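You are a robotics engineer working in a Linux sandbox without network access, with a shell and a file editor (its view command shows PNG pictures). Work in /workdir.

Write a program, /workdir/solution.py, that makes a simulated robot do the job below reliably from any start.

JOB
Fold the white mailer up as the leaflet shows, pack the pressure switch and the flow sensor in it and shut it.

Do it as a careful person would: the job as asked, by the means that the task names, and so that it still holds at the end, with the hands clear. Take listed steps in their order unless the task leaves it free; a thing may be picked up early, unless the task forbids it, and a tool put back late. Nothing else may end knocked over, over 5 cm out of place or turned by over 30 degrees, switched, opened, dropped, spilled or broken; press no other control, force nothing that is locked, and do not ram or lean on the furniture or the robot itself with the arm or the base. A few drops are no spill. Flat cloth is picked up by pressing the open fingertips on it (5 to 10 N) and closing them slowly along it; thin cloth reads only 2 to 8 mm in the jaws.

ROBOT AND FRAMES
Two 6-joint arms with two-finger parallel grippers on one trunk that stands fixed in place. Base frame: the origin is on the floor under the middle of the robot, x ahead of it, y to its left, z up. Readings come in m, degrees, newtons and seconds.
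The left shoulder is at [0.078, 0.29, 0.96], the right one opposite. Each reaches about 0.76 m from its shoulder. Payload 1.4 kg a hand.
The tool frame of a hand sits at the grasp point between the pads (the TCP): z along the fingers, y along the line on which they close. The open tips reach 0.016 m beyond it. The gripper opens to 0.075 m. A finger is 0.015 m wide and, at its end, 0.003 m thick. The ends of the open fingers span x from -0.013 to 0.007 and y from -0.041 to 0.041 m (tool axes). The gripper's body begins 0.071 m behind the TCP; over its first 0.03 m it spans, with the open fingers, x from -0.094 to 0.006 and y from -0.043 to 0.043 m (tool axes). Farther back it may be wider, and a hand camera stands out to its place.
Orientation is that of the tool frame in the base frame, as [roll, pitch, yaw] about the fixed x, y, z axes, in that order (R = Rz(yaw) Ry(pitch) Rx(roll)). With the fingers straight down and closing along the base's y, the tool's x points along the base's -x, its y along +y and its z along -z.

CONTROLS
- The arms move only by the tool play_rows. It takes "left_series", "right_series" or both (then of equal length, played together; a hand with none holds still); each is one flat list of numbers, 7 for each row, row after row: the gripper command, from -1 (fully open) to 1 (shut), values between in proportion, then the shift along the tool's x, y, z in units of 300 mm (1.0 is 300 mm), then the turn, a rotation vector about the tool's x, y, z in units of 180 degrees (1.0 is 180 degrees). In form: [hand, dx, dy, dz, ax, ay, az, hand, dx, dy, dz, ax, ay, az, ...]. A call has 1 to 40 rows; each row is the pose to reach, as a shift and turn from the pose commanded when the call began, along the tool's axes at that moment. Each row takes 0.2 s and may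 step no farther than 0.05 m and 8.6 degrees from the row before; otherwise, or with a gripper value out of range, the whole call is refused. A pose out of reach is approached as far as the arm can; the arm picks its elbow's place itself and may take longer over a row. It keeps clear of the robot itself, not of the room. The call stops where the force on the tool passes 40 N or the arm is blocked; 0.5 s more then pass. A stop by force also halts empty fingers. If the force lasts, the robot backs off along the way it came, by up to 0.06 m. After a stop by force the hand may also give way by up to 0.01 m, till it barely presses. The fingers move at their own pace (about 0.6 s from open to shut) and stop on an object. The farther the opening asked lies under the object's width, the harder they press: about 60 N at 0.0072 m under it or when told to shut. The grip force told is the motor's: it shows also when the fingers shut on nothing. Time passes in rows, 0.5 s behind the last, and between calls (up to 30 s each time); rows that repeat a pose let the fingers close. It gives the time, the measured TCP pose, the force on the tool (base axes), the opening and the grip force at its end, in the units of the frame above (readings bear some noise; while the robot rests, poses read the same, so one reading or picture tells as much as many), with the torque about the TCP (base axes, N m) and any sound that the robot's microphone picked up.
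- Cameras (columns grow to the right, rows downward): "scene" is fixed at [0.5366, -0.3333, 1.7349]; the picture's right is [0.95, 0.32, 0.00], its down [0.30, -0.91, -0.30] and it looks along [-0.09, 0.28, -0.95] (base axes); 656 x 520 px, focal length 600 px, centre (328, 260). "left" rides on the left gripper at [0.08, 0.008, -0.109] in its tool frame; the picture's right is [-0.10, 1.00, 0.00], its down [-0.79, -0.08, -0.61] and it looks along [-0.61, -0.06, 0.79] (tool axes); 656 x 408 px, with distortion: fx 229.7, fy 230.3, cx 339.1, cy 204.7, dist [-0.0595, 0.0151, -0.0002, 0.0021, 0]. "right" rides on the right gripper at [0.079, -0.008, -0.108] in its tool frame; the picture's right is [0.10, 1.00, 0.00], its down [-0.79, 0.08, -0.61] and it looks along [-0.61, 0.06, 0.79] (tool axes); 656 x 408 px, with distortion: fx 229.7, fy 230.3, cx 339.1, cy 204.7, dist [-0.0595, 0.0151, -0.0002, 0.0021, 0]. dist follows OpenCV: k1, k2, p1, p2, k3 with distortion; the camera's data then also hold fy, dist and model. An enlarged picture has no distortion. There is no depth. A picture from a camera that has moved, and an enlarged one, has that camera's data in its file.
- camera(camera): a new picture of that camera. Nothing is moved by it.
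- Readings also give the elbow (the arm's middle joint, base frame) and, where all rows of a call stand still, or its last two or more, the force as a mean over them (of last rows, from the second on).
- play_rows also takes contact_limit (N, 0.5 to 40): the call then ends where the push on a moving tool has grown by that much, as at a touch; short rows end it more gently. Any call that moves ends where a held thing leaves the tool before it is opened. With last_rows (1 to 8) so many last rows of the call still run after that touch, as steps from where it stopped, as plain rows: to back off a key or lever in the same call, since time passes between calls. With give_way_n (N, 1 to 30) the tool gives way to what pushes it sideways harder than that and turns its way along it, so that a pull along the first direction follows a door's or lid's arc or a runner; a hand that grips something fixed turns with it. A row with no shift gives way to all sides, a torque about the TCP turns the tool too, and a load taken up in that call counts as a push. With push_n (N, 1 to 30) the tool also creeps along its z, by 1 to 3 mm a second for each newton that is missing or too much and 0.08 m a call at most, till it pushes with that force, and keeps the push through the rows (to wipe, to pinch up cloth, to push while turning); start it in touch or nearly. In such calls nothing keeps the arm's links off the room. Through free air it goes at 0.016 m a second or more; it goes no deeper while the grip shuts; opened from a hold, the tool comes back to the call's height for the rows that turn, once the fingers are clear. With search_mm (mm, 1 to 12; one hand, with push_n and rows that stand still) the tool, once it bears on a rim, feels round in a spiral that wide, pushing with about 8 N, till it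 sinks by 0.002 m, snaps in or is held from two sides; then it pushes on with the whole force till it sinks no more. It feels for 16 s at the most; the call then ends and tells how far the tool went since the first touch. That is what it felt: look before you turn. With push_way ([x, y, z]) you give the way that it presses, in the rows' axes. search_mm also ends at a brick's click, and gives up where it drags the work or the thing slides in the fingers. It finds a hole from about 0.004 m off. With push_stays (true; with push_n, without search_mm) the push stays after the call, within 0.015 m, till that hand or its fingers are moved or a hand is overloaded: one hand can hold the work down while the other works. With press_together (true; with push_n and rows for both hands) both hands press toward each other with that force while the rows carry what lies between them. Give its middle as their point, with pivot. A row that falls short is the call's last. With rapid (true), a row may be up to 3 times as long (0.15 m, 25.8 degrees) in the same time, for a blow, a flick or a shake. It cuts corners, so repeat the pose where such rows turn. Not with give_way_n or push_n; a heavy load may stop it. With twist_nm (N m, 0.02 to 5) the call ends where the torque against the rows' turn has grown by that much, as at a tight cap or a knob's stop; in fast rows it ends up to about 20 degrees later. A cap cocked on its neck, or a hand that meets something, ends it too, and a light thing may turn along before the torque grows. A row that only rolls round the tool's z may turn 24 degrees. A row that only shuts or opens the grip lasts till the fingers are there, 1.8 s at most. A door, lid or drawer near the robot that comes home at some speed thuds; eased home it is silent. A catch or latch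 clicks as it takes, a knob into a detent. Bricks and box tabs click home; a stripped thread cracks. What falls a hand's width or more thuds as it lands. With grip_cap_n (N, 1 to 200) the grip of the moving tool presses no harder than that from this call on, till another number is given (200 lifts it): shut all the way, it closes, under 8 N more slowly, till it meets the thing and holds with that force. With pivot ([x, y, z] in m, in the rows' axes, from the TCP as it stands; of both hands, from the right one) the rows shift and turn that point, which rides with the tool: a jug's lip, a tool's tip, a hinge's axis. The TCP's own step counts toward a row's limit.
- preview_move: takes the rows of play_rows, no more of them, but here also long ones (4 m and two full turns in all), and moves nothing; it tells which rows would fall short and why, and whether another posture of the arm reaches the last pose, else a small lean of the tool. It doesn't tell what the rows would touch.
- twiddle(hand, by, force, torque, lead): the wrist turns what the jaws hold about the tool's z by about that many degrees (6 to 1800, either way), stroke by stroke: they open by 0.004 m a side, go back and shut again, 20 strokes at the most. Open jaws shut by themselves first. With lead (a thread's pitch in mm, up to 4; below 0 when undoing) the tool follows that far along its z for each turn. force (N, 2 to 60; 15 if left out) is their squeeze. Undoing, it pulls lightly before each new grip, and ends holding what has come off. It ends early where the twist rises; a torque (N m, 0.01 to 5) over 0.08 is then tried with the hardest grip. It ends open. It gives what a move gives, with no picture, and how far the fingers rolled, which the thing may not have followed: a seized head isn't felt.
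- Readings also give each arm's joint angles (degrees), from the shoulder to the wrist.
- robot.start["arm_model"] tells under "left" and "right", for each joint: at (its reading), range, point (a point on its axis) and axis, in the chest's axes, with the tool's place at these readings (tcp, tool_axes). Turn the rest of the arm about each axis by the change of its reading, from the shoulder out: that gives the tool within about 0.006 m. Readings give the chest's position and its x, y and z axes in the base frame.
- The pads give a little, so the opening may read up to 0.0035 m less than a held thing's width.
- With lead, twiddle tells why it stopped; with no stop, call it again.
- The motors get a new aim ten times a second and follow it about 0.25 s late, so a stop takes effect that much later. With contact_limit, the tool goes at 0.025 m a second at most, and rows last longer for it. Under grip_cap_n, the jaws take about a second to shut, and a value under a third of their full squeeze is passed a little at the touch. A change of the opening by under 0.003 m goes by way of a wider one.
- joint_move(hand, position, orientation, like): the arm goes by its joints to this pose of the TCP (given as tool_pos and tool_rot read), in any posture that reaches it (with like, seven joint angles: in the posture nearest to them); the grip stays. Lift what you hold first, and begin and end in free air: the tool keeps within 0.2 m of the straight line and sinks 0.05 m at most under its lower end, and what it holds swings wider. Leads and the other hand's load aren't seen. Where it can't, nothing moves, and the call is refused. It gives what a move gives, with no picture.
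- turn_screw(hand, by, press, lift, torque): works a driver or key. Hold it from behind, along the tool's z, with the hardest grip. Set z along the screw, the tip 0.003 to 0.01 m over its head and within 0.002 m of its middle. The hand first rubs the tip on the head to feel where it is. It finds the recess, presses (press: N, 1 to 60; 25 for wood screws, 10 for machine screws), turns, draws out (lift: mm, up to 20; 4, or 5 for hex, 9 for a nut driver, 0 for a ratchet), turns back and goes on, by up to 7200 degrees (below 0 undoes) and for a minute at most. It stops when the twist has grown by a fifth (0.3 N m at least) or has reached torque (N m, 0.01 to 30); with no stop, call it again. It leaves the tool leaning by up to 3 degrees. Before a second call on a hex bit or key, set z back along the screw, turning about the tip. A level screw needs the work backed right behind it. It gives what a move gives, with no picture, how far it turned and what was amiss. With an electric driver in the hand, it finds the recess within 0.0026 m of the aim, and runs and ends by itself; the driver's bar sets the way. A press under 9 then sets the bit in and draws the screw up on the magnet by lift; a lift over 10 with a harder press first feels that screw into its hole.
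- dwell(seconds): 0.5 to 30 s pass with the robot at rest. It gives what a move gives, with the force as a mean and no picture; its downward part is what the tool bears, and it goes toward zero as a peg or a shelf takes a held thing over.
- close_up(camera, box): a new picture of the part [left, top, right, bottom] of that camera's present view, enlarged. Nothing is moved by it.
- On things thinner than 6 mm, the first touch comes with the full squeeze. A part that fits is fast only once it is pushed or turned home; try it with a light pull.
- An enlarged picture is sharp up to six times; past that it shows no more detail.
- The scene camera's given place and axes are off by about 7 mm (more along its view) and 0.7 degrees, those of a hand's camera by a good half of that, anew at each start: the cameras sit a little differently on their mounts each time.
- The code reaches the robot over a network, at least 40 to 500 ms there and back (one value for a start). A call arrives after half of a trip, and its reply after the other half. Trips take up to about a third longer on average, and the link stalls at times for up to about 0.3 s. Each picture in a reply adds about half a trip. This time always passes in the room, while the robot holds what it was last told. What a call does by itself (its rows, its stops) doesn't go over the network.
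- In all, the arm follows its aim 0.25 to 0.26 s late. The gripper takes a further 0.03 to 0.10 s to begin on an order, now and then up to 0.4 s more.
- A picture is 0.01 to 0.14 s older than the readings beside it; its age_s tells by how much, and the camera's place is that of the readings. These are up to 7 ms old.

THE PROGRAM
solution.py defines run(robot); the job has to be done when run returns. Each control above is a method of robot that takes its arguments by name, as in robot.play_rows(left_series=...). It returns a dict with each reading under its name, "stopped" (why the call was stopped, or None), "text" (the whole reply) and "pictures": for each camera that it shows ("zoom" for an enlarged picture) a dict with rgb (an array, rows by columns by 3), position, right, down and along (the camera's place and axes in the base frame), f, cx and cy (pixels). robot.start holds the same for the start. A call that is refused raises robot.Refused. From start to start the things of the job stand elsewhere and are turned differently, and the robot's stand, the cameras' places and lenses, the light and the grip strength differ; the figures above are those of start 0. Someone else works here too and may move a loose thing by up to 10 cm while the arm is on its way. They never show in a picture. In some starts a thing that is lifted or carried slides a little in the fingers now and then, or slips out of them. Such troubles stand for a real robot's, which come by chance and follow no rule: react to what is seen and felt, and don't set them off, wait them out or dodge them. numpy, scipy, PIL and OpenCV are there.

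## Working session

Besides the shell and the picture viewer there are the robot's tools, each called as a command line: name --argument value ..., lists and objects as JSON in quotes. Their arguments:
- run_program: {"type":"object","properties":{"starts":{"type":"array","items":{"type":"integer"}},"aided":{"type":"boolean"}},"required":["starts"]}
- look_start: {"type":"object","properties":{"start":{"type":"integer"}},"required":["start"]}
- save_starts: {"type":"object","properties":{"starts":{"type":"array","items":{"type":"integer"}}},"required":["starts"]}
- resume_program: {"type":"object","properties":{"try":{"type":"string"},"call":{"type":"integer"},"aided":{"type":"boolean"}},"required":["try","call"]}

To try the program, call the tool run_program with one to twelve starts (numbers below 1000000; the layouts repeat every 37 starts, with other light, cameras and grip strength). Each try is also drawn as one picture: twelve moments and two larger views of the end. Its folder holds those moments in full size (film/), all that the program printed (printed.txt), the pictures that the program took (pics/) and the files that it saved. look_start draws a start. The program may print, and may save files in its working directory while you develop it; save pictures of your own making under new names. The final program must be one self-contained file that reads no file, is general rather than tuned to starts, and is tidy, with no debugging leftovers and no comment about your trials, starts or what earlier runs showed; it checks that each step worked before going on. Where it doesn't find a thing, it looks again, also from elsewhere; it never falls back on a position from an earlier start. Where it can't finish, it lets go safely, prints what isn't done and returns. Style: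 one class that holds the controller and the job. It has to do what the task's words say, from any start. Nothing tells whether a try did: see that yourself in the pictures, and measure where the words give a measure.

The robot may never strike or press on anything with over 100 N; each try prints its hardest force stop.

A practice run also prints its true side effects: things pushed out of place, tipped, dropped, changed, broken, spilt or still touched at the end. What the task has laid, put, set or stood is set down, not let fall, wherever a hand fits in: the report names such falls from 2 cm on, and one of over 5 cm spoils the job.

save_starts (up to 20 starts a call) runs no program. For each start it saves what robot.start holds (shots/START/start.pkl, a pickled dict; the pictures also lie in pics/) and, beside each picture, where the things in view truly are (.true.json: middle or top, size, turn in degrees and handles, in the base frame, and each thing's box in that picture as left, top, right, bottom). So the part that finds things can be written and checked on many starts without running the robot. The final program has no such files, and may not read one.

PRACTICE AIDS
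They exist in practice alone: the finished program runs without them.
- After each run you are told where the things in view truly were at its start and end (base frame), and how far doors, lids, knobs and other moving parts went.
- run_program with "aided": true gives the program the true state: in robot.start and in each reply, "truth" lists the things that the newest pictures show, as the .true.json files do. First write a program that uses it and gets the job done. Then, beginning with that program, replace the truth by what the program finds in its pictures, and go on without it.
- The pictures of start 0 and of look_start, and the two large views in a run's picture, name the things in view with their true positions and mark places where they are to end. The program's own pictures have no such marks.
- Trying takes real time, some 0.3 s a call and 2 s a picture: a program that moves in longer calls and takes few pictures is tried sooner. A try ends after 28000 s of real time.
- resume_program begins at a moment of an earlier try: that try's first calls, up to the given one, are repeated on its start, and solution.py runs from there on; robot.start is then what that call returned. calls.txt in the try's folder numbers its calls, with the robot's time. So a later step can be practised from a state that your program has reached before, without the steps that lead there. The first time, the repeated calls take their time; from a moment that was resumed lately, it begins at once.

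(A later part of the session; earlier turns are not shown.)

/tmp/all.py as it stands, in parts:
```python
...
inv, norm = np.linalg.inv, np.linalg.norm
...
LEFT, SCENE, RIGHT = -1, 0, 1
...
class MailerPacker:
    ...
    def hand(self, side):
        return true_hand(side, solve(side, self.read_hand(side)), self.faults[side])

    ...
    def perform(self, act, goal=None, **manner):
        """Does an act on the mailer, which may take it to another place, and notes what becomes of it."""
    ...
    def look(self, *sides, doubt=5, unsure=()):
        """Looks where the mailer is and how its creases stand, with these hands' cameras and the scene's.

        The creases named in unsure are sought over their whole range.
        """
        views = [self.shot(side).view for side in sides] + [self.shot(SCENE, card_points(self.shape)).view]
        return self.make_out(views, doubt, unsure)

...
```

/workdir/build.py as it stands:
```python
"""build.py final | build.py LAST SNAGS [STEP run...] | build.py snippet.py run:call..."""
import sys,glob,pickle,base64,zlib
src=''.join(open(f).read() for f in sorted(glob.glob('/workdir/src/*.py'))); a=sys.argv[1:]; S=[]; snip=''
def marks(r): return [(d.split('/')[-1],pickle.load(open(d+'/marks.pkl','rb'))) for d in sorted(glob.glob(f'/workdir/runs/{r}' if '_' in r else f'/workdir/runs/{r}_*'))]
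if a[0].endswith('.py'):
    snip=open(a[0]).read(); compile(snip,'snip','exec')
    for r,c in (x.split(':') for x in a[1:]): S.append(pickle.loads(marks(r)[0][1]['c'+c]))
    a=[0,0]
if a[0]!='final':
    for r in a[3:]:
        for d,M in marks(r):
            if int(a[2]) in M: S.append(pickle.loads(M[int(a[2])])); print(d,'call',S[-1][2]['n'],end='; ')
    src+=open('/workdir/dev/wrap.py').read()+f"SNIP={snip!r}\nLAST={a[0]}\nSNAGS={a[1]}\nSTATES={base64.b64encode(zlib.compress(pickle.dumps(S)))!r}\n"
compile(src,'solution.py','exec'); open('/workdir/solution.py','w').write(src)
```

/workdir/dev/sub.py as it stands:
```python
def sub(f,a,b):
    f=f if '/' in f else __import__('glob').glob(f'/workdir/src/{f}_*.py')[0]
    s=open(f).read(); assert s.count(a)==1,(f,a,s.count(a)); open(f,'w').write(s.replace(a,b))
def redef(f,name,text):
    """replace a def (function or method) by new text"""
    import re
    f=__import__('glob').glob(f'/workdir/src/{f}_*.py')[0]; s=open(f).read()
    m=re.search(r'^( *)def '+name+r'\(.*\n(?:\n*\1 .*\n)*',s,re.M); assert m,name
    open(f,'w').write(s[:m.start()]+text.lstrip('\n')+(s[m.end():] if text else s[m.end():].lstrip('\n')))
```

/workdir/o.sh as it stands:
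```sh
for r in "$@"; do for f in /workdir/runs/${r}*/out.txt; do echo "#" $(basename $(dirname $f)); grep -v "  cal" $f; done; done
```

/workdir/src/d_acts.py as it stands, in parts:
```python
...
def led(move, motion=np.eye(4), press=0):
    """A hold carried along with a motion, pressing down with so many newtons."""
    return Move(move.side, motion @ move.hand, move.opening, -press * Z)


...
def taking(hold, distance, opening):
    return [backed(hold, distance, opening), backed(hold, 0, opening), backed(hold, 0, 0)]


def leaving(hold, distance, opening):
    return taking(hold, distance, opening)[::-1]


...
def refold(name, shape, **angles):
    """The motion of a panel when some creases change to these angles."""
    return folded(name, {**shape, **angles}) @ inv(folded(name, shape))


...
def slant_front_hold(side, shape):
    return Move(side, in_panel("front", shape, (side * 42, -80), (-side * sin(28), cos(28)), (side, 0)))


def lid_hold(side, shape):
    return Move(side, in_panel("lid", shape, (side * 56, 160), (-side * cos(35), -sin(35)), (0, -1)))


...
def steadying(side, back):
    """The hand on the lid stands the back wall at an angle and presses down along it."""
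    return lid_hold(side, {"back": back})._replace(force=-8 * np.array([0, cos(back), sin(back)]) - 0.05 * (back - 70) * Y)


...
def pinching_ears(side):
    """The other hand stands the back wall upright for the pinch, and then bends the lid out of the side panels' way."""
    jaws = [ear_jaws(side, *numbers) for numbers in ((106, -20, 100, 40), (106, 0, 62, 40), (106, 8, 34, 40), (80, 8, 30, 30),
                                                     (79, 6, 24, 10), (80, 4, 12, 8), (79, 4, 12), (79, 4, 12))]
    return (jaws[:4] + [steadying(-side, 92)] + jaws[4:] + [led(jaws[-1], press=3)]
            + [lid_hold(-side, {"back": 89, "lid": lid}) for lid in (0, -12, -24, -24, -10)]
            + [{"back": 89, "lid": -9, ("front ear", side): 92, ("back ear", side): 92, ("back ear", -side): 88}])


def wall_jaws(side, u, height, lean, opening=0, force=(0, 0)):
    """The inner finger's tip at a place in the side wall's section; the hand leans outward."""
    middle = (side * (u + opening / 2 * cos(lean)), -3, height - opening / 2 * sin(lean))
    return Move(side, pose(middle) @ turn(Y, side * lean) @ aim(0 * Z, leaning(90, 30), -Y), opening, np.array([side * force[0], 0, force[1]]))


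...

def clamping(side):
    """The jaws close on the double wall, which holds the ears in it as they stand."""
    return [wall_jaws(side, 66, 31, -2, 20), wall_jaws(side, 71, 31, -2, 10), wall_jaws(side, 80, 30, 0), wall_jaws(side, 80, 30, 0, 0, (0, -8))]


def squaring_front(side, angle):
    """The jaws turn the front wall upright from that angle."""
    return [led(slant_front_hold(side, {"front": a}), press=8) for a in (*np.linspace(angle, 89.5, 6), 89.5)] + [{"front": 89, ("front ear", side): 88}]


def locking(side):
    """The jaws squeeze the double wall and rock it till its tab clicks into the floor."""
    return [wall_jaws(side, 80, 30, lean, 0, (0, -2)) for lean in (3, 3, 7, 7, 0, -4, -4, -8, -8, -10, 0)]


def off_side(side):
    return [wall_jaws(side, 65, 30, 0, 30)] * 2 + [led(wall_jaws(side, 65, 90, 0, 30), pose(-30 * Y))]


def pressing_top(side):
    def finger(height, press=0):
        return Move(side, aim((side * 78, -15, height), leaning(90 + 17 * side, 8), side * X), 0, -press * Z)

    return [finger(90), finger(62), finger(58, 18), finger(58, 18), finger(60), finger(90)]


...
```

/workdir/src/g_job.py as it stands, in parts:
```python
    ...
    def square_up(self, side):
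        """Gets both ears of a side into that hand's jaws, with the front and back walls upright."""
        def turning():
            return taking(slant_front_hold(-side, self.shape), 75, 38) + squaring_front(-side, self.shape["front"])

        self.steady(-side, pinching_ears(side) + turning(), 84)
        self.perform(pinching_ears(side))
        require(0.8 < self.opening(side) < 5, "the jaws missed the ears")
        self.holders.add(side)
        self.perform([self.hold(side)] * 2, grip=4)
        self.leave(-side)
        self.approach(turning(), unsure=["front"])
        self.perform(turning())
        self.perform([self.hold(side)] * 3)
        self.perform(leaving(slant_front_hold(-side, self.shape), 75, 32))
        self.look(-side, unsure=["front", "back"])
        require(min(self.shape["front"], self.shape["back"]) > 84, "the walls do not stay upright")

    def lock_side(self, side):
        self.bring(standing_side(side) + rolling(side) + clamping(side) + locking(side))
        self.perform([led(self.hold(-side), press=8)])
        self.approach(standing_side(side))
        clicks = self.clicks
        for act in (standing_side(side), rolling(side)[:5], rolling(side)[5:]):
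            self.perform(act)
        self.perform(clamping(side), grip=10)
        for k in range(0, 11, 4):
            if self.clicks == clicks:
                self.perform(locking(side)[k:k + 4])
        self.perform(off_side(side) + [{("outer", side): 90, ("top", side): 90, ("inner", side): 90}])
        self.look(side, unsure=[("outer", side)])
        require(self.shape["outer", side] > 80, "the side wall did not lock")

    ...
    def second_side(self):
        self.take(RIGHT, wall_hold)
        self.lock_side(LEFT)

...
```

```bash
cd /workdir && cat > /tmp/e.py <<'E'
exec(open('dev/sub.py').read())
sub('d','[steadying(-side, 92)]','[steadying(-side, 96)]')
sub('d','lid_hold(-side, {"back": 89, "lid": lid})','lid_hold(-side, {"back": 92, "lid": lid})')
sub('d','[{"back": 89, "lid": -9,','[{"back": 92, "lid": -9,')
sub('d','(*np.linspace(angle, 89.5, 6), 89.5)] + [{"front": 89,','(*np.linspace(angle, 89, 6), 89)] + [{"front": 88,')
E
python3 /tmp/e.py; cat > x.py <<'E'
side=LEFT
p.perform(taking(slant_front_hold(-side, p.shape), 75, 38) + squaring_front(-side, p.shape["front"]))
hold=p.hold(side); h0=inv(p.frame)@p.hand(side)
def rep(): 
    d=inv(p.frame)@p.hand(side)@inv(h0); say('   dz %.1f'%((inv(p.frame)@p.hand(side))[2,3]-h0[2,3]), Rotation.from_matrix(d[:3,:3]).as_rotvec(degrees=True).round(1), p.D['ang']['front'],p.D['ang']['back'])
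m=refold("back", {"back": 92.7}, back=88)
for pr in (3,1.5,0,-1,-2):
    p.perform([led(hold,m,pr)]*2,grip=4); rep()
    if (inv(p.frame)@p.hand(side))[2,3]-h0[2,3]>3: break
p.perform([p.hold(side)] * 3+[{"back":88}]); rep()
p.perform(leaving(slant_front_hold(-side, p.shape), 75, 32)); rep()
p.lock_side(RIGHT)
E
python3 build.py x.py 080:168
```

```text
(no output)
```

resume_program --try "085_start3" --call 168 --aided true

```text
start 3: the program ran to its end; ended at 424 s after 23 calls; force stops 0; side effects: mailer left front ear is still touched; mailer left back ear is still touched; picture: runs/086_start3/film.png
truly, at the start (base frame, m): white mailer middle [0.473, -0.019, 0.741], turned 45.0 degrees; pressure switch middle [0.598, -0.169, 0.754], turned 173.0 degrees; white mailer inside top [0.47, -0.017, 0.743], turned 45.0 degrees; flow sensor middle [0.579, -0.257, 0.754], turned 163.0 degrees; mailer leaflet middle [0.592, 0.355, 0.873], turned -39.0 degrees; white mailer right lid wing middle [0.426, 0.156, 0.741], turned to 0.0 degrees (shut 90.0, open 0.0); white mailer tuck flap middle [0.31, 0.142, 0.741], turned to -0.0 degrees (shut 90.0, open 0.0); white mailer lid middle [0.362, 0.091, 0.741], turned to -0.0 degrees (shut 90.0, open 0.0); white mailer right back ear middle [0.49, 0.108, 0.741], turned to 0.0 degrees (shut 90.0, open 0.0)
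truly, at the end (base frame, m): white mailer middle [0.56, 0.062, 0.742], turned -79.0 degrees; pressure switch middle [0.598, -0.169, 0.754], turned 173.0 degrees; white mailer inside top [0.564, 0.062, 0.743], turned -79.0 degrees; flow sensor middle [0.579, -0.257, 0.754], turned 163.0 degrees; white mailer left outer wall middle [0.539, 0.162, 0.762], turned to 46.4 degrees (shut 90.0, open 0.0); white mailer left front ear middle [0.515, 0.134, 0.768], turned to 90.6 degrees (shut 90.0, open 0.0); white mailer left back ear middle [0.572, 0.146, 0.767], turned to 90.4 degrees (shut 90.0, open 0.0); white mailer left wall top middle [0.535, 0.182, 0.784], turned to 14.3 degrees (shut 90.0, open 0.0); white mailer right inner wall middle [0.578, -0.028, 0.797], turned to 61.0 degrees (shut 90.0, open 0.0); white mailer right front ear middle [0.547, -0.025, 0.768], turned to 84.6 degrees (shut 90.0, open 0.0); white mailer right wall top middle [0.583, -0.054, 0.787], turned to 55.0 degrees (shut 90.0, open 0.0); white mailer left inner wall middle [0.532, 0.196, 0.811], turned to 1.3 degrees (shut 90.0, open 0.0); white mailer right outer wall middle [0.58, -0.038, 0.763], turned to 49.0 degrees (shut 90.0, open 0.0); white mailer front wall middle [0.508, 0.051, 0.769], turned to 88.3 degrees (shut 90.0, open 0.0); white mailer right lid wing middle [0.633, -0.017, 0.847], turned to -0.1 degrees (shut 90.0, open 0.0); white mailer back wall middle [0.61, 0.072, 0.769], turned to 90.7 degrees (shut 90.0, open 0.0)
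truly, parts that move: white mailer right lid wing turns from 90 (shut) to 0 (open) degrees: 0 at the start, -0.1 to 0.4 on the way, -0.1 at the end; white mailer tuck flap turns from 90 (shut) to 0 (open) degrees: -0 at the start, -0 to 0.3 on the way, 0.3 at the end; white mailer lid turns from 90 (shut) to 0 (open) degrees: -0 at the start, -9.8 to 2.2 on the way, -6.3 at the end; white mailer right back ear turns from 90 (shut) to 0 (open) degrees: 0 at the start, 0 to 89.9 on the way, 89.6 at the end; white mailer left inner wall turns from 90 (shut) to 0 (open) degrees: 1.4 at the start, 1.3 to 1.4 on the way, 1.3 at the end; white mailer left wall top turns from 90 (shut) to 0 (open) degrees: 14.5 at the start, 14.3 to 14.5 on the way, 14.3 at the end; white mailer back wall turns from 90 (shut) to 0 (open) degrees: 76.8 at the start, 76.8 to 92.8 on the way, 90.7 at the end; white mailer right inner wall turns from 90 (shut) to 0 (open) degrees: 1.3 at the start, 1.3 to 112.1 on the way, 61 at the end
```

```bash
cd /workdir && sh o.sh 086
```

```text
# 086_start3
169 <module>: R(42 -52 30)+1-1+0 o2.4 F11 box(-1, 0, 1, 0) front=88 feR=83
170 <module>: L(-77 2 16)-3-0-2 o2.9 F3
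   dz 2.2 [-4.8  0.6 -0.1] 88.1 91.4
171 <module>: L(-77 2 16)-3-0-2 o2.9 F4
   dz 2.5 [-5.1  0.5 -0. ] 88.1 91.1
172 <module>: L(-77 2 16)-3-0-2 o2.9 F2
   dz 2.8 [-5.2  0.3 -0.1] 88.2 91.0
173 <module>: L(-77 2 16)-3-0-1 o2.9 F5
   dz 3.5 [-5.3  0.3 -0.1] 88.4 90.7
174 <module>: L(-77 2 16)-3-0-1 o2.2 F3
   dz 3.6 [-5.2  0.2  0. ] 88.4 90.7
175 <module>: R(77 -55 96)+0+2-0 o32.4 F2 box(1, 0, 1, 0)
   dz 4.1 [-5.2 -0.  -0.2] 88.4 90.7
   station 560,64,-78 1.6 from 366,-32,-105
177 bring: L(-77 2 16)-0-2-0 o2.2 F2 box(5, -7, -1, 0) feL=90
178 lock_side: L(-77 2 16)-1-4-3 o2.2 F9 box(5, -8, 0, 0)
181 approach: box(-1, -3, 0, 0) LOOK 0.92/680 topL~5(14) inL~5(1) topR~5(13) inR~5(1)
182 lock_side: R(86 -3 91)-0-3-3 o0.0 F2 box(-1, -2, 0, 0) outR=85 feR=89 back?
183 lock_side: R(69 -3 55)-2-1+1 o49.2 F5 box(-2, -2, 0, 0) outR=90 topR=68 inR=10 back?
184 lock_side: R(73 -3 29)-2+3+4 o25.2 F6 box(-3, -1, 0, 0) beR=90 topR=99 inR=50 back?
185 lock_side: R(80 -3 30)-4+3+1 o19.0 F10 inR=63 back?
186 lock_side: R(80 -3 30)-1+4+3 o10.8 F8 topR=71 inR=105 back?
187 lock_side: R(80 -3 30)-5+2+4 o9.4 F10 box(-3, -1, 0, 1) inR=108 back?
188 lock_side: R(80 -3 30)-1+4+3 o8.4 F8 box(-3, -1, 0, 0) topR=68 inR=112 back?
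189 lock_side: R(80 -33 90)+0+1-2 o30.5 F2 box(-3, -1, -1, 0) outR=49 topR=55 inR=61 feR=85
191 lock_side: box(1, -1, 0, 0) LOOK 0.74/426 beL~100(90) topL~5(14) inL~5(1) topR~90(55) inR~91(61)
191 <module>: L(-80 7 16)-2-4-3 o2.2 F7 R(84 -31 90)+0+1-2 o30.5 F2 SNAG the side wall did not lock
== end t=423 cpu=5
```

```bash
cd /workdir && grep -A6 -m1 "click" runs/052*/out.txt | cut -c1-170; grep -A8 -m1 "click" runs/049*/out.txt | cut -c1-170; grep -h "top_r\|top_l" runs/05[0-6]*/out.txt | cut -c1-190 | head -24; grep -n "def cut_panels" -A24 src/a_geo.py
```

```text
189 rock-8: L c[-80 -3 30] t[-76.8 -1.7 32.7] F[-1.6 2.3 -7. ] o10 box[3 5 2] -85 0 | inner_l=100 top_l=81 heard:click
190 rock-12: L c[-80 -3 30] t[-76.9 -1.6 33.3] F[-1.9 2.7 -8.1] o12 box[3 5 2] -85 1 | inner_l=93 top_l=87
191 rock0: L c[-80 -3 30] t[-78.5 -0.1 32.9] F[0.5 0.9 -6.7] o8 box[3 5 1] -85 0 | inner_l=106 top_l=75
192 open: L c[-80 -30 80] t[-79.1 -29. 79.4] F[-0.6 -1.3 2.9] o30 R c[80 -30 80] t[80.1 -29.5 78.9] F[0.7 -3.9 4.1] o30 | inner_l=104 inner_r=101
194 snap: |
147 rock-6: R c[80 -3 23] t[78.7 -1.4 26.5] F[0.8 2.3 -5.4] o10 box[1 -4 2] -84 0 | inner_r=100 lid=6 top_r=81 heard:click
148 rock0: R c[80 -3 23] t[81.4 0.1 26.3] F[-1.3 1.3 -5.1] o9 box[1 -3 1] -84 0 | inner_r=103 top_r=77
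149 look: |
150 open: R c[80 -30 80] t[79.4 -29.8 79.1] F[0.5 -1.1 2.2] o30 box[1 -3 2] -84 0 | inner_r=102
151 look: |
136 shut: R c[80 -3 27] t[79.6 0.1 29.6] F[-0.4 0.5 -7. ] o8 box[-1 -1 1] -85 0 | fear_r=90 front=76 inner_r=123 top_r=55
137 rock-6: R c[80 -3 27] t[78. -1.5 29.3] F[1.1 1.2 -6.9] o9 | top_r=57
139 rock-18: R c[80 -3 27] t[79.1 -2.4 28.8] F[1.5 1.4 -6.1] o15 | front=78 top_r=58
146 loose: R c[86 -3 25] t[80.2 -5.1 23.6] F[4.6 -3.3 3.8] o16 box[1 -4 1] -85 0 | inner_r=117 top_r=53
147 rock12: R c[80 -3 27] t[83.5 -6.2 23.6] F[-0.3 -1.3 -1.1] o13 box[5 -5 1] -85 0 | inner_r=118 top_r=56
148 rock0: R c[80 -3 27] t[83.7 -8. 23.8] F[0.4 -0.5 -1.5] o8 box[4 -6 2] -85 0 | inner_r=120 top_r=59
149 rock-12: R c[80 -3 27] t[79.4 -8. 25.3] F[1.8 2.6 -3.9] o12 box[1 -5 3] -85 1 | front=80 inner_r=119 top_r=61
150 rock0: R c[80 -3 27] t[81.5 -5.7 23.4] F[0.6 -2. 1.6] o8 box[1 -5 2] -85 0 | inner_r=120 top_r=59
153 letgo: L c[-126 43 159] t[-127.5 43.5 156.5] F[0.3 0. 0.9] o40 box[0 0 2] -84 0 | back=88 lid=1 top_l=1
167 in: L c[-47 -48 24] t[-48.3 -46.4 24.3] F[2.5 0.1 -2.9] o32 | fear_l=147 lid=-1 top_r=78
175 set: R c[80 -3 28] t[78.6 -4.6 28.9] F[0.1 1.8 -15.4] o9 box[-2 4 3] -84 1 | inner_l=7 outer_l=12 top_l=8
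177 up: L c[-86 -3 91] t[-87.5 -4.5 90. ] F[4.5 2.1 -1.4] o0 | bear_l=89 inner_l=5 outer_l=86 top_l=6
178 roll45: L c[-74 -3 66] t[-72.3 -5. 70. ] F[6.7 3.2 -7.3] o45 box[-1 5 2] -84 0 | bear_l=90 inner_l=13 outer_l=90 top_l=35
179 roll105: L c[-68 -3 44] t[-66.7 -4.2 44.6] F[1.2 1.5 -5.6] o46 | inner_l=11 top_l=92
180 roll150: L c[-73 -3 29] t[-71.7 -1.9 31.1] F[0.3 1.3 -5.4] o26 box[-1 5 1] -84 0 | inner_l=53 top_l=96
181 close: L c[-80 -3 29] t[-77.8 -0.9 30.9] F[-0.2 0.4 -2.1] o16 | fear_l=89 inner_l=81 outer_l=89 top_l=85
182 rock0: L c[-80 -3 29] t[-76.2 -2. 31.5] F[-1. 2.3 -7.9] o16 | inner_l=86 outer_l=90 top_l=80
183 rock-6: L c[-80 -3 29] t[-75.7 -2.2 32.3] F[-2.9 3. -9.3] o16 box[0 5 2] -84 0 | bear_l=94 fear_l=95 inner_l=88 top_l=78
184 rock-10: L c[-80 -3 29] t[-75.9 -2.2 32.3] F[-7.4 2.4 -8.4] o15 | inner_l=90 top_l=77 left hand out of reach, approached as far as the arm can:row 1 (row 1: the arm would meet the other 
181 regrip: R c[80 14 30] t[80.3 12. 28. ] F[0.5 -0.1 -6.9] o9 box[0 4 2] -85 0 | back=85 inner_l=52 top_l=96
182 close: L c[-76 -3 31] t[-72.9 -1.9 33. ] F[-1. 1. -2.8] o17 box[2 5 1] -85 0 | bear_l=93 fear_l=96 inner_l=77 top_l=86
183 rock3: L c[-80 -3 30] t[-79. -0.9 33. ] F[1.2 2. -8.7] o9 | bear_l=89 fear_l=90 inner_l=108 top_l=70
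184 rock7: L c[-80 -3 30] t[-79.4 -1. 32.9] F[2.3 2.2 -9.4] o10 box[2 5 2] -85 0 | inner_l=111 top_l=68
185 rock10: L c[-80 -3 30] t[-79.2 -1. 33.4] F[2.9 3.1 -11.4] o12 | inner_l=112 top_l=63
231:def cut_panels():
232-    """The blank as it lies flat. Panels that come in pairs are named (kind, side)."""
233-    def both(half):
234-        return half + [(-u, v) for u, v in half[::-1] if u]
235-
236-    ear = [(80, 54.7), (123, 54.7), (126.8, 58.8), (126.8, 88.6), (102, 103.2), (80, 104.8)]
237-    cut = {"floor": (None, (0, 0), X, both([(83.3, -51.5), (83.3, 51.5)])),
238-           "front": ("floor", (0, -51.5), -X, both([(0, -95.6), (5.5, -97), (9.3, -101), (10.9, -106.6), (80, -106.6), (80, -51.5)])),
239-           "back": ("floor", (0, 51.5), X, both([(80, 51.5), (80, 106.6)])),
240-           "lid": ("back", (0, 106.6), X, both([(72.1, 106.6), (72.1, 206.1)])),
241-           "tuck": ("lid", (0, 206.1), X, both([(67, 206.1), (67, 235), (65.5, 242.3), (61.3, 248.5), (55, 252.7), (48, 254.2)]))}
242-    for side in HANDS:
243-        pairs = {"front ear": ("front", [(u, -v) for u, v in ear[::-1]]),
244-                 "back ear": ("back", ear),
245-                 "outer": ("floor", [(83.3, -51.5), (88, -53.1), (138.4, -53.1), (138.4, 53.1), (88, 53.1), (83.3, 51.5)]),
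246-                 "top": (("outer", side), [(138.4, -49), (145.1, -48.7), (145.1, 48.7), (138.4, 49)]),
247-                 "inner": (("top", side), [(145.1, -48.7), (197.3, -45.8), (197.3, -9.8), (200.3, -7.8), (200.3, 7.8),
248-                                           (197.3, 9.8), (197.3, 45.8), (145.1, 48.7)]),
249-                 "wing": ("lid", [(72.1, 108.8), (79, 110), (87, 114), (95, 120.5), (103, 129.5), (110, 139.5),
250-                                  (117.3, 151.3), (117.3, 183.3), (72.1, 199)])}
251-        for kind, (parent, outline) in pairs.items():
252-            cut[kind, side] = (parent, (side * outline[0][0], 0), -side * Y, [(side * u, v) for u, v in outline][::side])
253-    return {name: Panel(parent, np.r_[hinge, CARD / 2], axis, np.column_stack([outline, np.full(len(outline), CARD / 2)]))
254-            for name, (parent, hinge, axis, outline) in cut.items()}
255-
```

```bash
cd /workdir && cat > x.py <<'E'
S=RIGHT
p.perform([wall_jaws(S,66,31,2,20),wall_jaws(S,71,31,2,10,(0,-4)),wall_jaws(S,80,30,3,0,(0,-8)),wall_jaws(S,80,30,3,0,(0,-10))])
for lean in (0,-4,-8,-12,-15,0):
    p.perform([wall_jaws(S,80,30,lean,0,(0,-14))]*2)
    if p.clicks: break
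for k in range(2):
    if p.clicks: break
    p.perform([wall_jaws(S,72,30,-2,12),wall_jaws(S,72,38,-2,12)],grip=8)
    p.perform([wall_jaws(S,80,38,-2,0)]*3,grip=9+3*k)
    for h,f in ((32,12),(24,18),(18,22)):
        p.perform([wall_jaws(S,80,h,-3,0,(0,-f))],grip=9+3*k)
E
python3 build.py x.py 086:184
```

```text
(no output)
```

resume_program --try "086_start3" --call 184 --aided true

```text
start 3: the program ran to its end; ended at 430 s after 12 calls; force stops 0; side effects: mailer is still touched; mailer left front ear is still touched; mailer left back ear is still touched; mailer right side is still touched; mailer right inner is still touched; picture: runs/087_start3/film.png
truly, at the start (base frame, m): white mailer middle [0.473, -0.019, 0.741], turned 45.0 degrees; pressure switch middle [0.598, -0.169, 0.754], turned 173.0 degrees; white mailer inside top [0.47, -0.017, 0.743], turned 45.0 degrees; flow sensor middle [0.579, -0.257, 0.754], turned 163.0 degrees; mailer leaflet middle [0.592, 0.355, 0.873], turned -39.0 degrees; white mailer right lid wing middle [0.426, 0.156, 0.741], turned to 0.0 degrees (shut 90.0, open 0.0); white mailer tuck flap middle [0.31, 0.142, 0.741], turned to -0.0 degrees (shut 90.0, open 0.0); white mailer lid middle [0.362, 0.091, 0.741], turned to -0.0 degrees (shut 90.0, open 0.0); white mailer right back ear middle [0.49, 0.108, 0.741], turned to 0.0 degrees (shut 90.0, open 0.0)
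truly, at the end (base frame, m): white mailer middle [0.559, 0.057, 0.741], turned -79.0 degrees; pressure switch middle [0.598, -0.169, 0.754], turned 173.0 degrees; flow sensor middle [0.579, -0.257, 0.754], turned 163.0 degrees; white mailer right outer wall middle [0.574, -0.025, 0.769], turned to 89.6 degrees (shut 90.0, open 0.0); white mailer right inner wall middle [0.573, -0.018, 0.77], turned to 93.9 degrees (shut 90.0, open 0.0); white mailer right front ear middle [0.544, -0.027, 0.768], turned to 89.4 degrees (shut 90.0, open 0.0); white mailer left outer wall middle [0.539, 0.158, 0.762], turned to 46.3 degrees (shut 90.0, open 0.0); white mailer left front ear middle [0.514, 0.13, 0.768], turned to 89.7 degrees (shut 90.0, open 0.0); white mailer left back ear middle [0.572, 0.141, 0.767], turned to 89.5 degrees (shut 90.0, open 0.0); white mailer right wall top middle [0.574, -0.022, 0.797], turned to 86.6 degrees (shut 90.0, open 0.0); white mailer left wall top middle [0.535, 0.178, 0.784], turned to 14.3 degrees (shut 90.0, open 0.0); white mailer left inner wall middle [0.533, 0.192, 0.811], turned to 1.3 degrees (shut 90.0, open 0.0); white mailer front wall middle [0.507, 0.047, 0.769], turned to 88.2 degrees (shut 90.0, open 0.0); white mailer back wall middle [0.609, 0.067, 0.769], turned to 90.6 degrees (shut 90.0, open 0.0); white mailer left lid wing middle [0.596, 0.158, 0.847], turned to 0.0 degrees (shut 90.0, open 0.0); white mailer right lid wing middle [0.631, -0.023, 0.847], turned to -0.1 degrees (shut 90.0, open 0.0)
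truly, parts that move: white mailer right lid wing turns from 90 (shut) to 0 (open) degrees: 0 at the start, -0.1 to 0 on the way, -0.1 at the end; white mailer tuck flap turns from 90 (shut) to 0 (open) degrees: -0 at the start, -0 to -0 on the way, -0 at the end; white mailer lid turns from 90 (shut) to 0 (open) degrees: -0 at the start, -6.6 to -0 on the way, -6.3 at the end; white mailer right back ear turns from 90 (shut) to 0 (open) degrees: 0 at the start, 0 to 95.7 on the way, 89.4 at the end; white mailer left outer wall turns from 90 (shut) to 0 (open) degrees: 46.5 at the start, 46.3 to 46.5 on the way, 46.3 at the end; white mailer left back ear turns from 90 (shut) to 0 (open) degrees: 91.3 at the start, 89.5 to 91.3 on the way, 89.5 at the end; white mailer left front ear turns from 90 (shut) to 0 (open) degrees: 91.5 at the start, 89.6 to 91.5 on the way, 89.7 at the end; white mailer left wall top turns from 90 (shut) to 0 (open) degrees: 14.4 at the start, 14.3 to 14.4 on the way, 14.3 at the end
```

```bash
cd /workdir && sh o.sh 087
```

```text
# 087_start3
185 <module>: R(80 -3 30)-5+1-0 o17.5 F14 topR=97 inR=64 back?
186 <module>: R(80 -3 30)-7-1-2 o17.5 F16 back?
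187 <module>: R(80 -3 30)-8-1-1 o17.5 F18 topR=91 inR=70 back?
188 <module>: R(80 -3 30)-9-1-1 o18.0 F20 beR=92 feR=92 back?
189 <module>: R(80 -3 30)-10-1-1 o18.7 F22 beR=96 feR=95 back?
   ! 190 right hand o row 2 (row 2: the arm would meet the other arm; short by 0.0
190 <module>: R(80 -3 30)-10-1-1 o18.7 F22 back?
191 <module>: R(80 -3 30)+1+0-0 o9.1 F16 beR=90 topR=70 inR=110 feR=90 back?
192 <module>: R(78 -3 38)+5-3-4 o12.0 F1 box(2, -3, -1, 1) topR=76 inR=103 back?
193 <module>: R(80 -3 38)+4-3-2 o9.8 F4 back?
   ! 194 heard click
194 <module>: R(80 -3 32)+2-6-4 o9.8 F14 box(2, -3, -1, 0) beL=90 topR=81 inR=100 back?
195 <module>: R(80 -3 24)+2-9-8 o9.6 F13 topR=84 inR=96
196 <module>: R(80 -3 18)+2-12-13 o9.6 F14 topR=87 inR=94
== end t=430 cpu=1
```

```bash
cd /workdir && cat > /tmp/e.py <<'E'
exec(open('dev/sub.py').read())
redef('d','squaring_front','''
def squaring_front(side, angle):
    """The jaws turn the front wall from that angle till its ears stand on the floor."""
    return [led(slant_front_hold(side, {"front": a}), press=8) for a in (*np.linspace(angle, 95, 6), 95)] + [{"front": 92, ("front ear", side): 88}]


def easing_walls(ear_pinch):
    """Front and back wall lean a little inward when their ears stand on the floor; both hands set them upright."""
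    pinch = led(ear_pinch, refold("back", {"back": 92.7}, back=88))
    front = led(slant_front_hold(-pinch.side, {"front": 88}), press=8)
    return [(pinch, front)] * 3 + [{"front": 88, "back": 88}]
''')
redef('d','clamping','''
def clamping(side):
    """The jaws close on the double wall while they rise, so that the tab gets over the floor."""
    return [wall_jaws(side, 66, 29, 2, 20), wall_jaws(side, 71, 32, 4, 10), wall_jaws(side, 80, 35, 6), wall_jaws(side, 80, 35, 6), wall_jaws(side, 80, 32, 0)]
''')
redef('d','locking','''
def locking(side):
    """The jaws slip down the double wall, and drag its tab into the slot."""
    return ([wall_jaws(side, 73, height, -2, 12) for height in (32, 40)] + [wall_jaws(side, 80, 39, -2)] * 3
            + [wall_jaws(side, 80, height, -3, 0, (0, -press)) for height, press in ((32, 12), (25, 17), (22, 18), (22, 0))])
''')
redef('d','pressing_top','')
sub('g','''        self.perform(turning())
        self.perform([self.hold(side)] * 3)
''','''        self.perform(turning())
        self.perform(easing_walls(self.hold(side)), grip=5)
        self.perform([self.hold(side)] * 3)
''')
sub('g','''        self.perform(clamping(side), grip=10)
        for k in range(0, 11, 4):
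            if self.clicks == clicks:
                self.perform(locking(side)[k:k + 4])
''','''        for grip in (9, 12, 15, 12):
            if self.clicks == clicks:
                self.perform(clamping(side))
                self.perform(locking(side), grip=grip)
''')
E
python3 /tmp/e.py; cat > x.py <<'E'
side=LEFT
p.perform(taking(slant_front_hold(-side, p.shape), 75, 38) + squaring_front(-side, p.shape["front"]))
def rep(): say('  ',p.D['ang']['front'],p.D['ang']['back'])
p.perform(easing_walls(p.hold(side)),grip=5); rep()
p.perform([p.hold(side)] * 3); rep()
p.perform(leaving(slant_front_hold(-side, p.shape), 75, 32)); rep()
p.lock_side(RIGHT); rep()
p.second_side()
E
python3 build.py x.py 080:168
```

```text
(no output)
```

resume_program --try "085_start3" --call 168 --aided true

```text
start 3: the program ran to its end; ended at 417 s after 17 calls; force stops 1, the hardest at 45 N; side effects: mailer left front ear is still touched; mailer left back ear is still touched; mailer right side is still touched; mailer right inner is still touched; picture: runs/088_start3/film.png
truly, at the start (base frame, m): white mailer middle [0.473, -0.019, 0.741], turned 45.0 degrees; pressure switch middle [0.598, -0.169, 0.754], turned 173.0 degrees; white mailer inside top [0.47, -0.017, 0.743], turned 45.0 degrees; flow sensor middle [0.579, -0.257, 0.754], turned 163.0 degrees; mailer leaflet middle [0.592, 0.355, 0.873], turned -39.0 degrees; white mailer right lid wing middle [0.426, 0.156, 0.741], turned to 0.0 degrees (shut 90.0, open 0.0); white mailer tuck flap middle [0.31, 0.142, 0.741], turned to -0.0 degrees (shut 90.0, open 0.0); white mailer lid middle [0.362, 0.091, 0.741], turned to -0.0 degrees (shut 90.0, open 0.0); white mailer right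 back ear middle [0.49, 0.108, 0.741], turned to 0.0 degrees (shut 90.0, open 0.0)
truly, at the end (base frame, m): white mailer middle [0.401, -0.048, 0.741], turned -87.0 degrees; pressure switch middle [0.598, -0.169, 0.754], turned 173.0 degrees; white mailer inside top [0.405, -0.047, 0.743], turned -87.0 degrees; flow sensor middle [0.579, -0.257, 0.754], turned 163.0 degrees; white mailer right wall top middle [0.405, -0.127, 0.797], turned to 79.5 degrees (shut 90.0, open 0.0); white mailer right inner wall middle [0.405, -0.124, 0.771], turned to 100.9 degrees (shut 90.0, open 0.0); white mailer right outer wall middle [0.405, -0.131, 0.769], turned to 90.4 degrees (shut 90.0, open 0.0); white mailer left outer wall middle [0.395, 0.055, 0.762], turned to 46.4 degrees (shut 90.0, open 0.0); white mailer left front ear middle [0.366, 0.03, 0.768], turned to 90.2 degrees (shut 90.0, open 0.0); white mailer right front ear middle [0.375, -0.129, 0.768], turned to 90.0 degrees (shut 90.0, open 0.0); white mailer left back ear middle [0.425, 0.034, 0.768], turned to 90.0 degrees (shut 90.0, open 0.0); white mailer right back ear middle [0.434, -0.126, 0.768], turned to 90.0 degrees (shut 90.0, open 0.0); white mailer left wall top middle [0.394, 0.075, 0.784], turned to 14.3 degrees (shut 90.0, open 0.0); white mailer left inner wall middle [0.393, 0.089, 0.811], turned to 1.3 degrees (shut 90.0, open 0.0); white mailer right lid wing middle [0.463, -0.136, 0.847], turned to -0.1 degrees (shut 90.0, open 0.0); white mailer front wall middle [0.348, -0.051, 0.769], turned to 88.4 degrees (shut 90.0, open 0.0)
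truly, parts that move: white mailer right lid wing turns from 90 (shut) to 0 (open) degrees: 0 at the start, -0.1 to 0 on the way, -0.1 at the end; white mailer tuck flap turns from 90 (shut) to 0 (open) degrees: -0 at the start, -0 to -0 on the way, -0 at the end; white mailer lid turns from 90 (shut) to 0 (open) degrees: -0 at the start, -6.6 to -0 on the way, -6.4 at the end; white mailer right back ear turns from 90 (shut) to 0 (open) degrees: 0 at the start, 0 to 90 on the way, 90 at the end; white mailer left outer wall turns from 90 (shut) to 0 (open) degrees: 46.5 at the start, 46.4 to 46.5 on the way, 46.4 at the end; white mailer left back ear turns from 90 (shut) to 0 (open) degrees: 91.3 at the start, 89.1 to 91.3 on the way, 90 at the end; white mailer left front ear turns from 90 (shut) to 0 (open) degrees: 91.5 at the start, 89.1 to 91.5 on the way, 90.2 at the end; white mailer left wall top turns from 90 (shut) to 0 (open) degrees: 14.4 at the start, 14.3 to 14.4 on the way, 14.3 at the end
```

```bash
cd /workdir && sh o.sh 088
```

```text
# 088_start3
169 <module>: R(42 -49 30)+1-1+0 o2.4 F13 box(0, 0, 1, 0) front=93 feR=88
170 <module>: L(-77 2 16)-3+1-0 o2.9 F2 R(42 -52 30)+1-1+0 o2.9 F9 back=90 beR=85 front=88 feR=84
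   88.5 90.0
171 <module>: L(-77 2 16)-3+1-0 o2.2 F2
   88.5 90.0
172 <module>: R(77 -55 96)+0+2-1 o32.4 F2 box(1, 0, 0, 0)
   88.5 90.0
   station 400,-44,-86 2.6 from 366,-32,-105
174 bring: L(-77 2 16)-1-1+0 o2.2 F2 box(3, -4, 0, 0) feL=90
175 lock_side: L(-77 2 16)-1-2-2 o2.2 F7
178 approach: box(0, -1, 0, 0) LOOK 0.92/678 beL~96(90) topL~5(14) inL~5(1) topR~5(13) inR~5(1)
179 lock_side: R(86 -3 91)-1-1-1 o0.0 F3 beR=89 outR=86 feR=89 back?
180 lock_side: R(69 -3 55)-2-1-0 o48.2 F1 box(-1, -1, 0, 0) outR=90 topR=66 inR=13 back?
181 lock_side: R(73 -3 29)-2+2+1 o27.6 F4 topR=99 inR=48 back?
182 lock_side: R(80 -3 32)-1+0+0 o8.6 F1 box(0, -2, -1, 0) topR=71 inR=109 back?
183 lock_side: R(80 -3 22)+0+1+8 o8.9 F30 box(-1, -1, 0, 0) back?
184 lock_side: R(80 -3 32)+5-4-2 o8.4 F3 box(7, -3, 0, 1) beL=89 back?
   ! 185 stopped stopped in row 12 (right hand): the force on the tool passed
   ! 185 heard click
185 <module>: L(-79 3 15)+0+0+0 o2.2 F2 R(83 -4 33)+0+0+0 o9.6 F19 box(3, -3, -1, 0) topR=80 inR=101 back? SNAG stopped in row 12 (right hand): the force on the tool passed its limit at 45 N (the readings are from after the stop); the commanded pose is now the measured one
== end t=417 cpu=5
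```

```bash
cd /workdir && cat > /tmp/e.py <<'E'
exec(open('dev/sub.py').read())
redef('d','clamping','''
def clamping(side):
    """The jaws close on the double wall while they rise, so that the tab gets over the floor."""
    return [wall_jaws(side, *numbers) for numbers in ((66, 29, 2, 20), (71, 33, 4, 10), (80, 37, 6), (80, 37, 6), (80, 34, 0))]
''')
redef('d','locking','''
def locking(side, press=20):
    """The jaws press down on the double wall; once they slip, they drag its tab into the slot."""
    return [wall_jaws(side, 80, 33, -3, 0, (0, -press))] * 2
''')
sub('g','''        for grip in (9, 12, 15, 12):
            if self.clicks == clicks:
                self.perform(clamping(side))
                self.perform(locking(side), grip=grip)
''','''        self.perform(clamping(side) + locking(side))
        for grip in (12, 7.5, 5, 3):
            if self.clicks == clicks:
                self.perform(locking(side), grip=grip)
        self.perform(locking(side, 0), grip=12)
''')
E
python3 /tmp/e.py; cat > x.py <<'E'
side=RIGHT
p.perform(clamping(side) + locking(side))
for grip in (12, 7.5, 5, 3):
    p.perform(locking(side), grip=grip)
p.perform(locking(side, 0), grip=12)
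p.perform(off_side(side) + [{("outer", side): 90, ("top", side): 78, ("inner", side): 102}])
p.look(side, unsure=[("outer", side)])
p.second_side()
E
python3 build.py x.py 088:181
```

```text
(no output)
```

resume_program --try "088_start3" --call 181 --aided true

```text
start 3: the program ran to its end; ended at 454 s after 30 calls; force stops 0; side effects: mailer right side is still touched; mailer right inner is still touched; picture: runs/089_start3/film.png
truly, at the start (base frame, m): white mailer middle [0.473, -0.019, 0.741], turned 45.0 degrees; pressure switch middle [0.598, -0.169, 0.754], turned 173.0 degrees; white mailer inside top [0.47, -0.017, 0.743], turned 45.0 degrees; flow sensor middle [0.579, -0.257, 0.754], turned 163.0 degrees; mailer leaflet middle [0.592, 0.355, 0.873], turned -39.0 degrees; white mailer right lid wing middle [0.426, 0.156, 0.741], turned to 0.0 degrees (shut 90.0, open 0.0); white mailer tuck flap middle [0.31, 0.142, 0.741], turned to -0.0 degrees (shut 90.0, open 0.0); white mailer lid middle [0.362, 0.091, 0.741], turned to -0.0 degrees (shut 90.0, open 0.0); white mailer right back ear middle [0.49, 0.108, 0.741], turned to 0.0 degrees (shut 90.0, open 0.0)
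truly, at the end (base frame, m): white mailer middle [0.402, -0.044, 0.742], turned -87.0 degrees; pressure switch middle [0.598, -0.169, 0.754], turned 173.0 degrees; flow sensor middle [0.579, -0.257, 0.754], turned 163.0 degrees; white mailer right inner wall middle [0.406, -0.121, 0.771], turned to 100.3 degrees (shut 90.0, open 0.0); white mailer right outer wall middle [0.406, -0.127, 0.769], turned to 89.7 degrees (shut 90.0, open 0.0); white mailer right wall top middle [0.406, -0.124, 0.797], turned to 80.1 degrees (shut 90.0, open 0.0); white mailer right front ear middle [0.376, -0.126, 0.768], turned to 89.4 degrees (shut 90.0, open 0.0); white mailer left wall top middle [0.398, 0.036, 0.798], turned to 78.5 degrees (shut 90.0, open 0.0); white mailer left front ear middle [0.368, 0.034, 0.769], turned to 89.4 degrees (shut 90.0, open 0.0); white mailer left inner wall middle [0.399, 0.032, 0.772], turned to 100.6 degrees (shut 90.0, open 0.0); white mailer left outer wall middle [0.398, 0.039, 0.77], turned to 89.6 degrees (shut 90.0, open 0.0); white mailer left lid wing middle [0.456, 0.05, 0.848], turned to 0.0 degrees (shut 90.0, open 0.0); white mailer right lid wing middle [0.465, -0.133, 0.847], turned to -0.1 degrees (shut 90.0, open 0.0); white mailer front wall middle [0.35, -0.047, 0.769], turned to 88.0 degrees (shut 90.0, open 0.0); white mailer back wall middle [0.454, -0.042, 0.77], turned to 89.5 degrees (shut 90.0, open 0.0); white mailer lid middle [0.46, -0.042, 0.847], turned to -6.3 degrees (shut 90.0, open 0.0)
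truly, parts that move: white mailer right lid wing turns from 90 (shut) to 0 (open) degrees: 0 at the start, -0.1 to 0 on the way, -0.1 at the end; white mailer tuck flap turns from 90 (shut) to 0 (open) degrees: -0 at the start, -0 to -0 on the way, -0 at the end; white mailer lid turns from 90 (shut) to 0 (open) degrees: -0 at the start, -6.6 to -0 on the way, -6.3 at the end; white mailer right back ear turns from 90 (shut) to 0 (open) degrees: 0 at the start, 0 to 90 on the way, 89.5 at the end; white mailer left outer wall turns from 90 (shut) to 0 (open) degrees: 46.5 at the start, 32.2 to 90.4 on the way, 89.6 at the end; white mailer left back ear turns from 90 (shut) to 0 (open) degrees: 91.3 at the start, 83.7 to 91.3 on the way, 89.5 at the end; white mailer left front ear turns from 90 (shut) to 0 (open) degrees: 91.5 at the start, 81.3 to 91.5 on the way, 89.4 at the end; white mailer left wall top turns from 90 (shut) to 0 (open) degrees: 14.4 at the start, 14.2 to 97.7 on the way, 78.5 at the end
```

```bash
cd /workdir && sh o.sh 089
```

```text
# 089_start3
182 <module>: R(80 -3 33)-0-5-4 o8.6 F20 box(1, -2, -1, 0) topR=73 inR=107 back?
183 <module>: R(80 -3 33)-0-4-5 o9.4 F15 topR=79 inR=101 back?
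   ! 184 heard click
184 <module>: R(80 -3 33)+0-5-5 o9.6 F13 back?
185 <module>: R(80 -3 33)+0-5-6 o9.6 F11 back?
186 <module>: R(80 -3 33)+0-5-6 o9.6 F11 back?
187 <module>: R(80 -3 33)-0+0-2 o9.4 F2 back?
188 <module>: R(80 -33 90)-1+1-1 o30.5 F3
190 <module>: box(2, -1, 0, 0) LOOK 0.87/438 beL~98(90) topL~5(14) inL~5(1) feR~84(89) beR~86
193 approach: box(2, 1, 0, 0) LOOK 0.86/439 beL~102(90) outL~50(46) topL~5(14) inL~5(1) feR~84(89) beR~86
194 take: R(80 6 30)+1-2+1 o8.6 F3 box(1, 1, 0, 0) back?
195 leave: L(-79 -40 75)+0-0-1 o32.2 F3 box(0, 1, 0, 0) feL=81 beL=84 outL=32 back?
196 lock_side: R(80 6 30)-0-3-1 o8.6 F7 back?
199 approach: box(1, 0, 0, 0) LOOK 0.91/598 topL~5(14) inL~5(1) feR~84(89) beR~86(90)
200 lock_side: L(-86 -3 91)-0-2+1 o0.0 F3 feL=89 beL=89 outL=85 front? back?
201 lock_side: L(-69 -3 55)+0-1+0 o48.0 F4 outL=90 topL=67 inL=12 front? back?
202 lock_side: L(-73 -3 29)+1+1+3 o27.8 F4 box(2, 0, 0, 0) topL=98 inL=52 back?
   ! 203 left hand ou row 8 (row 8: the arm would meet the other arm; short by 0.0
203 lock_side: L(-80 -3 33)+0-3-1 o8.4 F6 box(1, -1, 0, 0) topL=72 inL=108 back?
204 lock_side: L(-80 -3 33)+0-2-1 o9.1 F8 back?
205 lock_side: L(-80 -3 33)-0-2-2 o9.4 F7 topL=78 inL=102 back?
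206 lock_side: L(-80 -3 33)-0-2-2 o9.4 F7 back?
207 lock_side: L(-80 -3 33)-0-2-2 o9.4 F7 back?
208 lock_side: L(-80 -3 33)+1+2+5 o9.4 F4 box(1, 0, 0, 1) back?
209 lock_side: L(-80 -33 90)+4+8+9 o30.5 F2 box(1, 0, 0, 0) back?
211 lock_side: box(-1, -1, 1, 0) back? LOOK 0.91/521 feL~82(89) beL~84 topL~90(78) inL~90(101) feR~84(89) beR~86(90)
== end t=454 cpu=4
```

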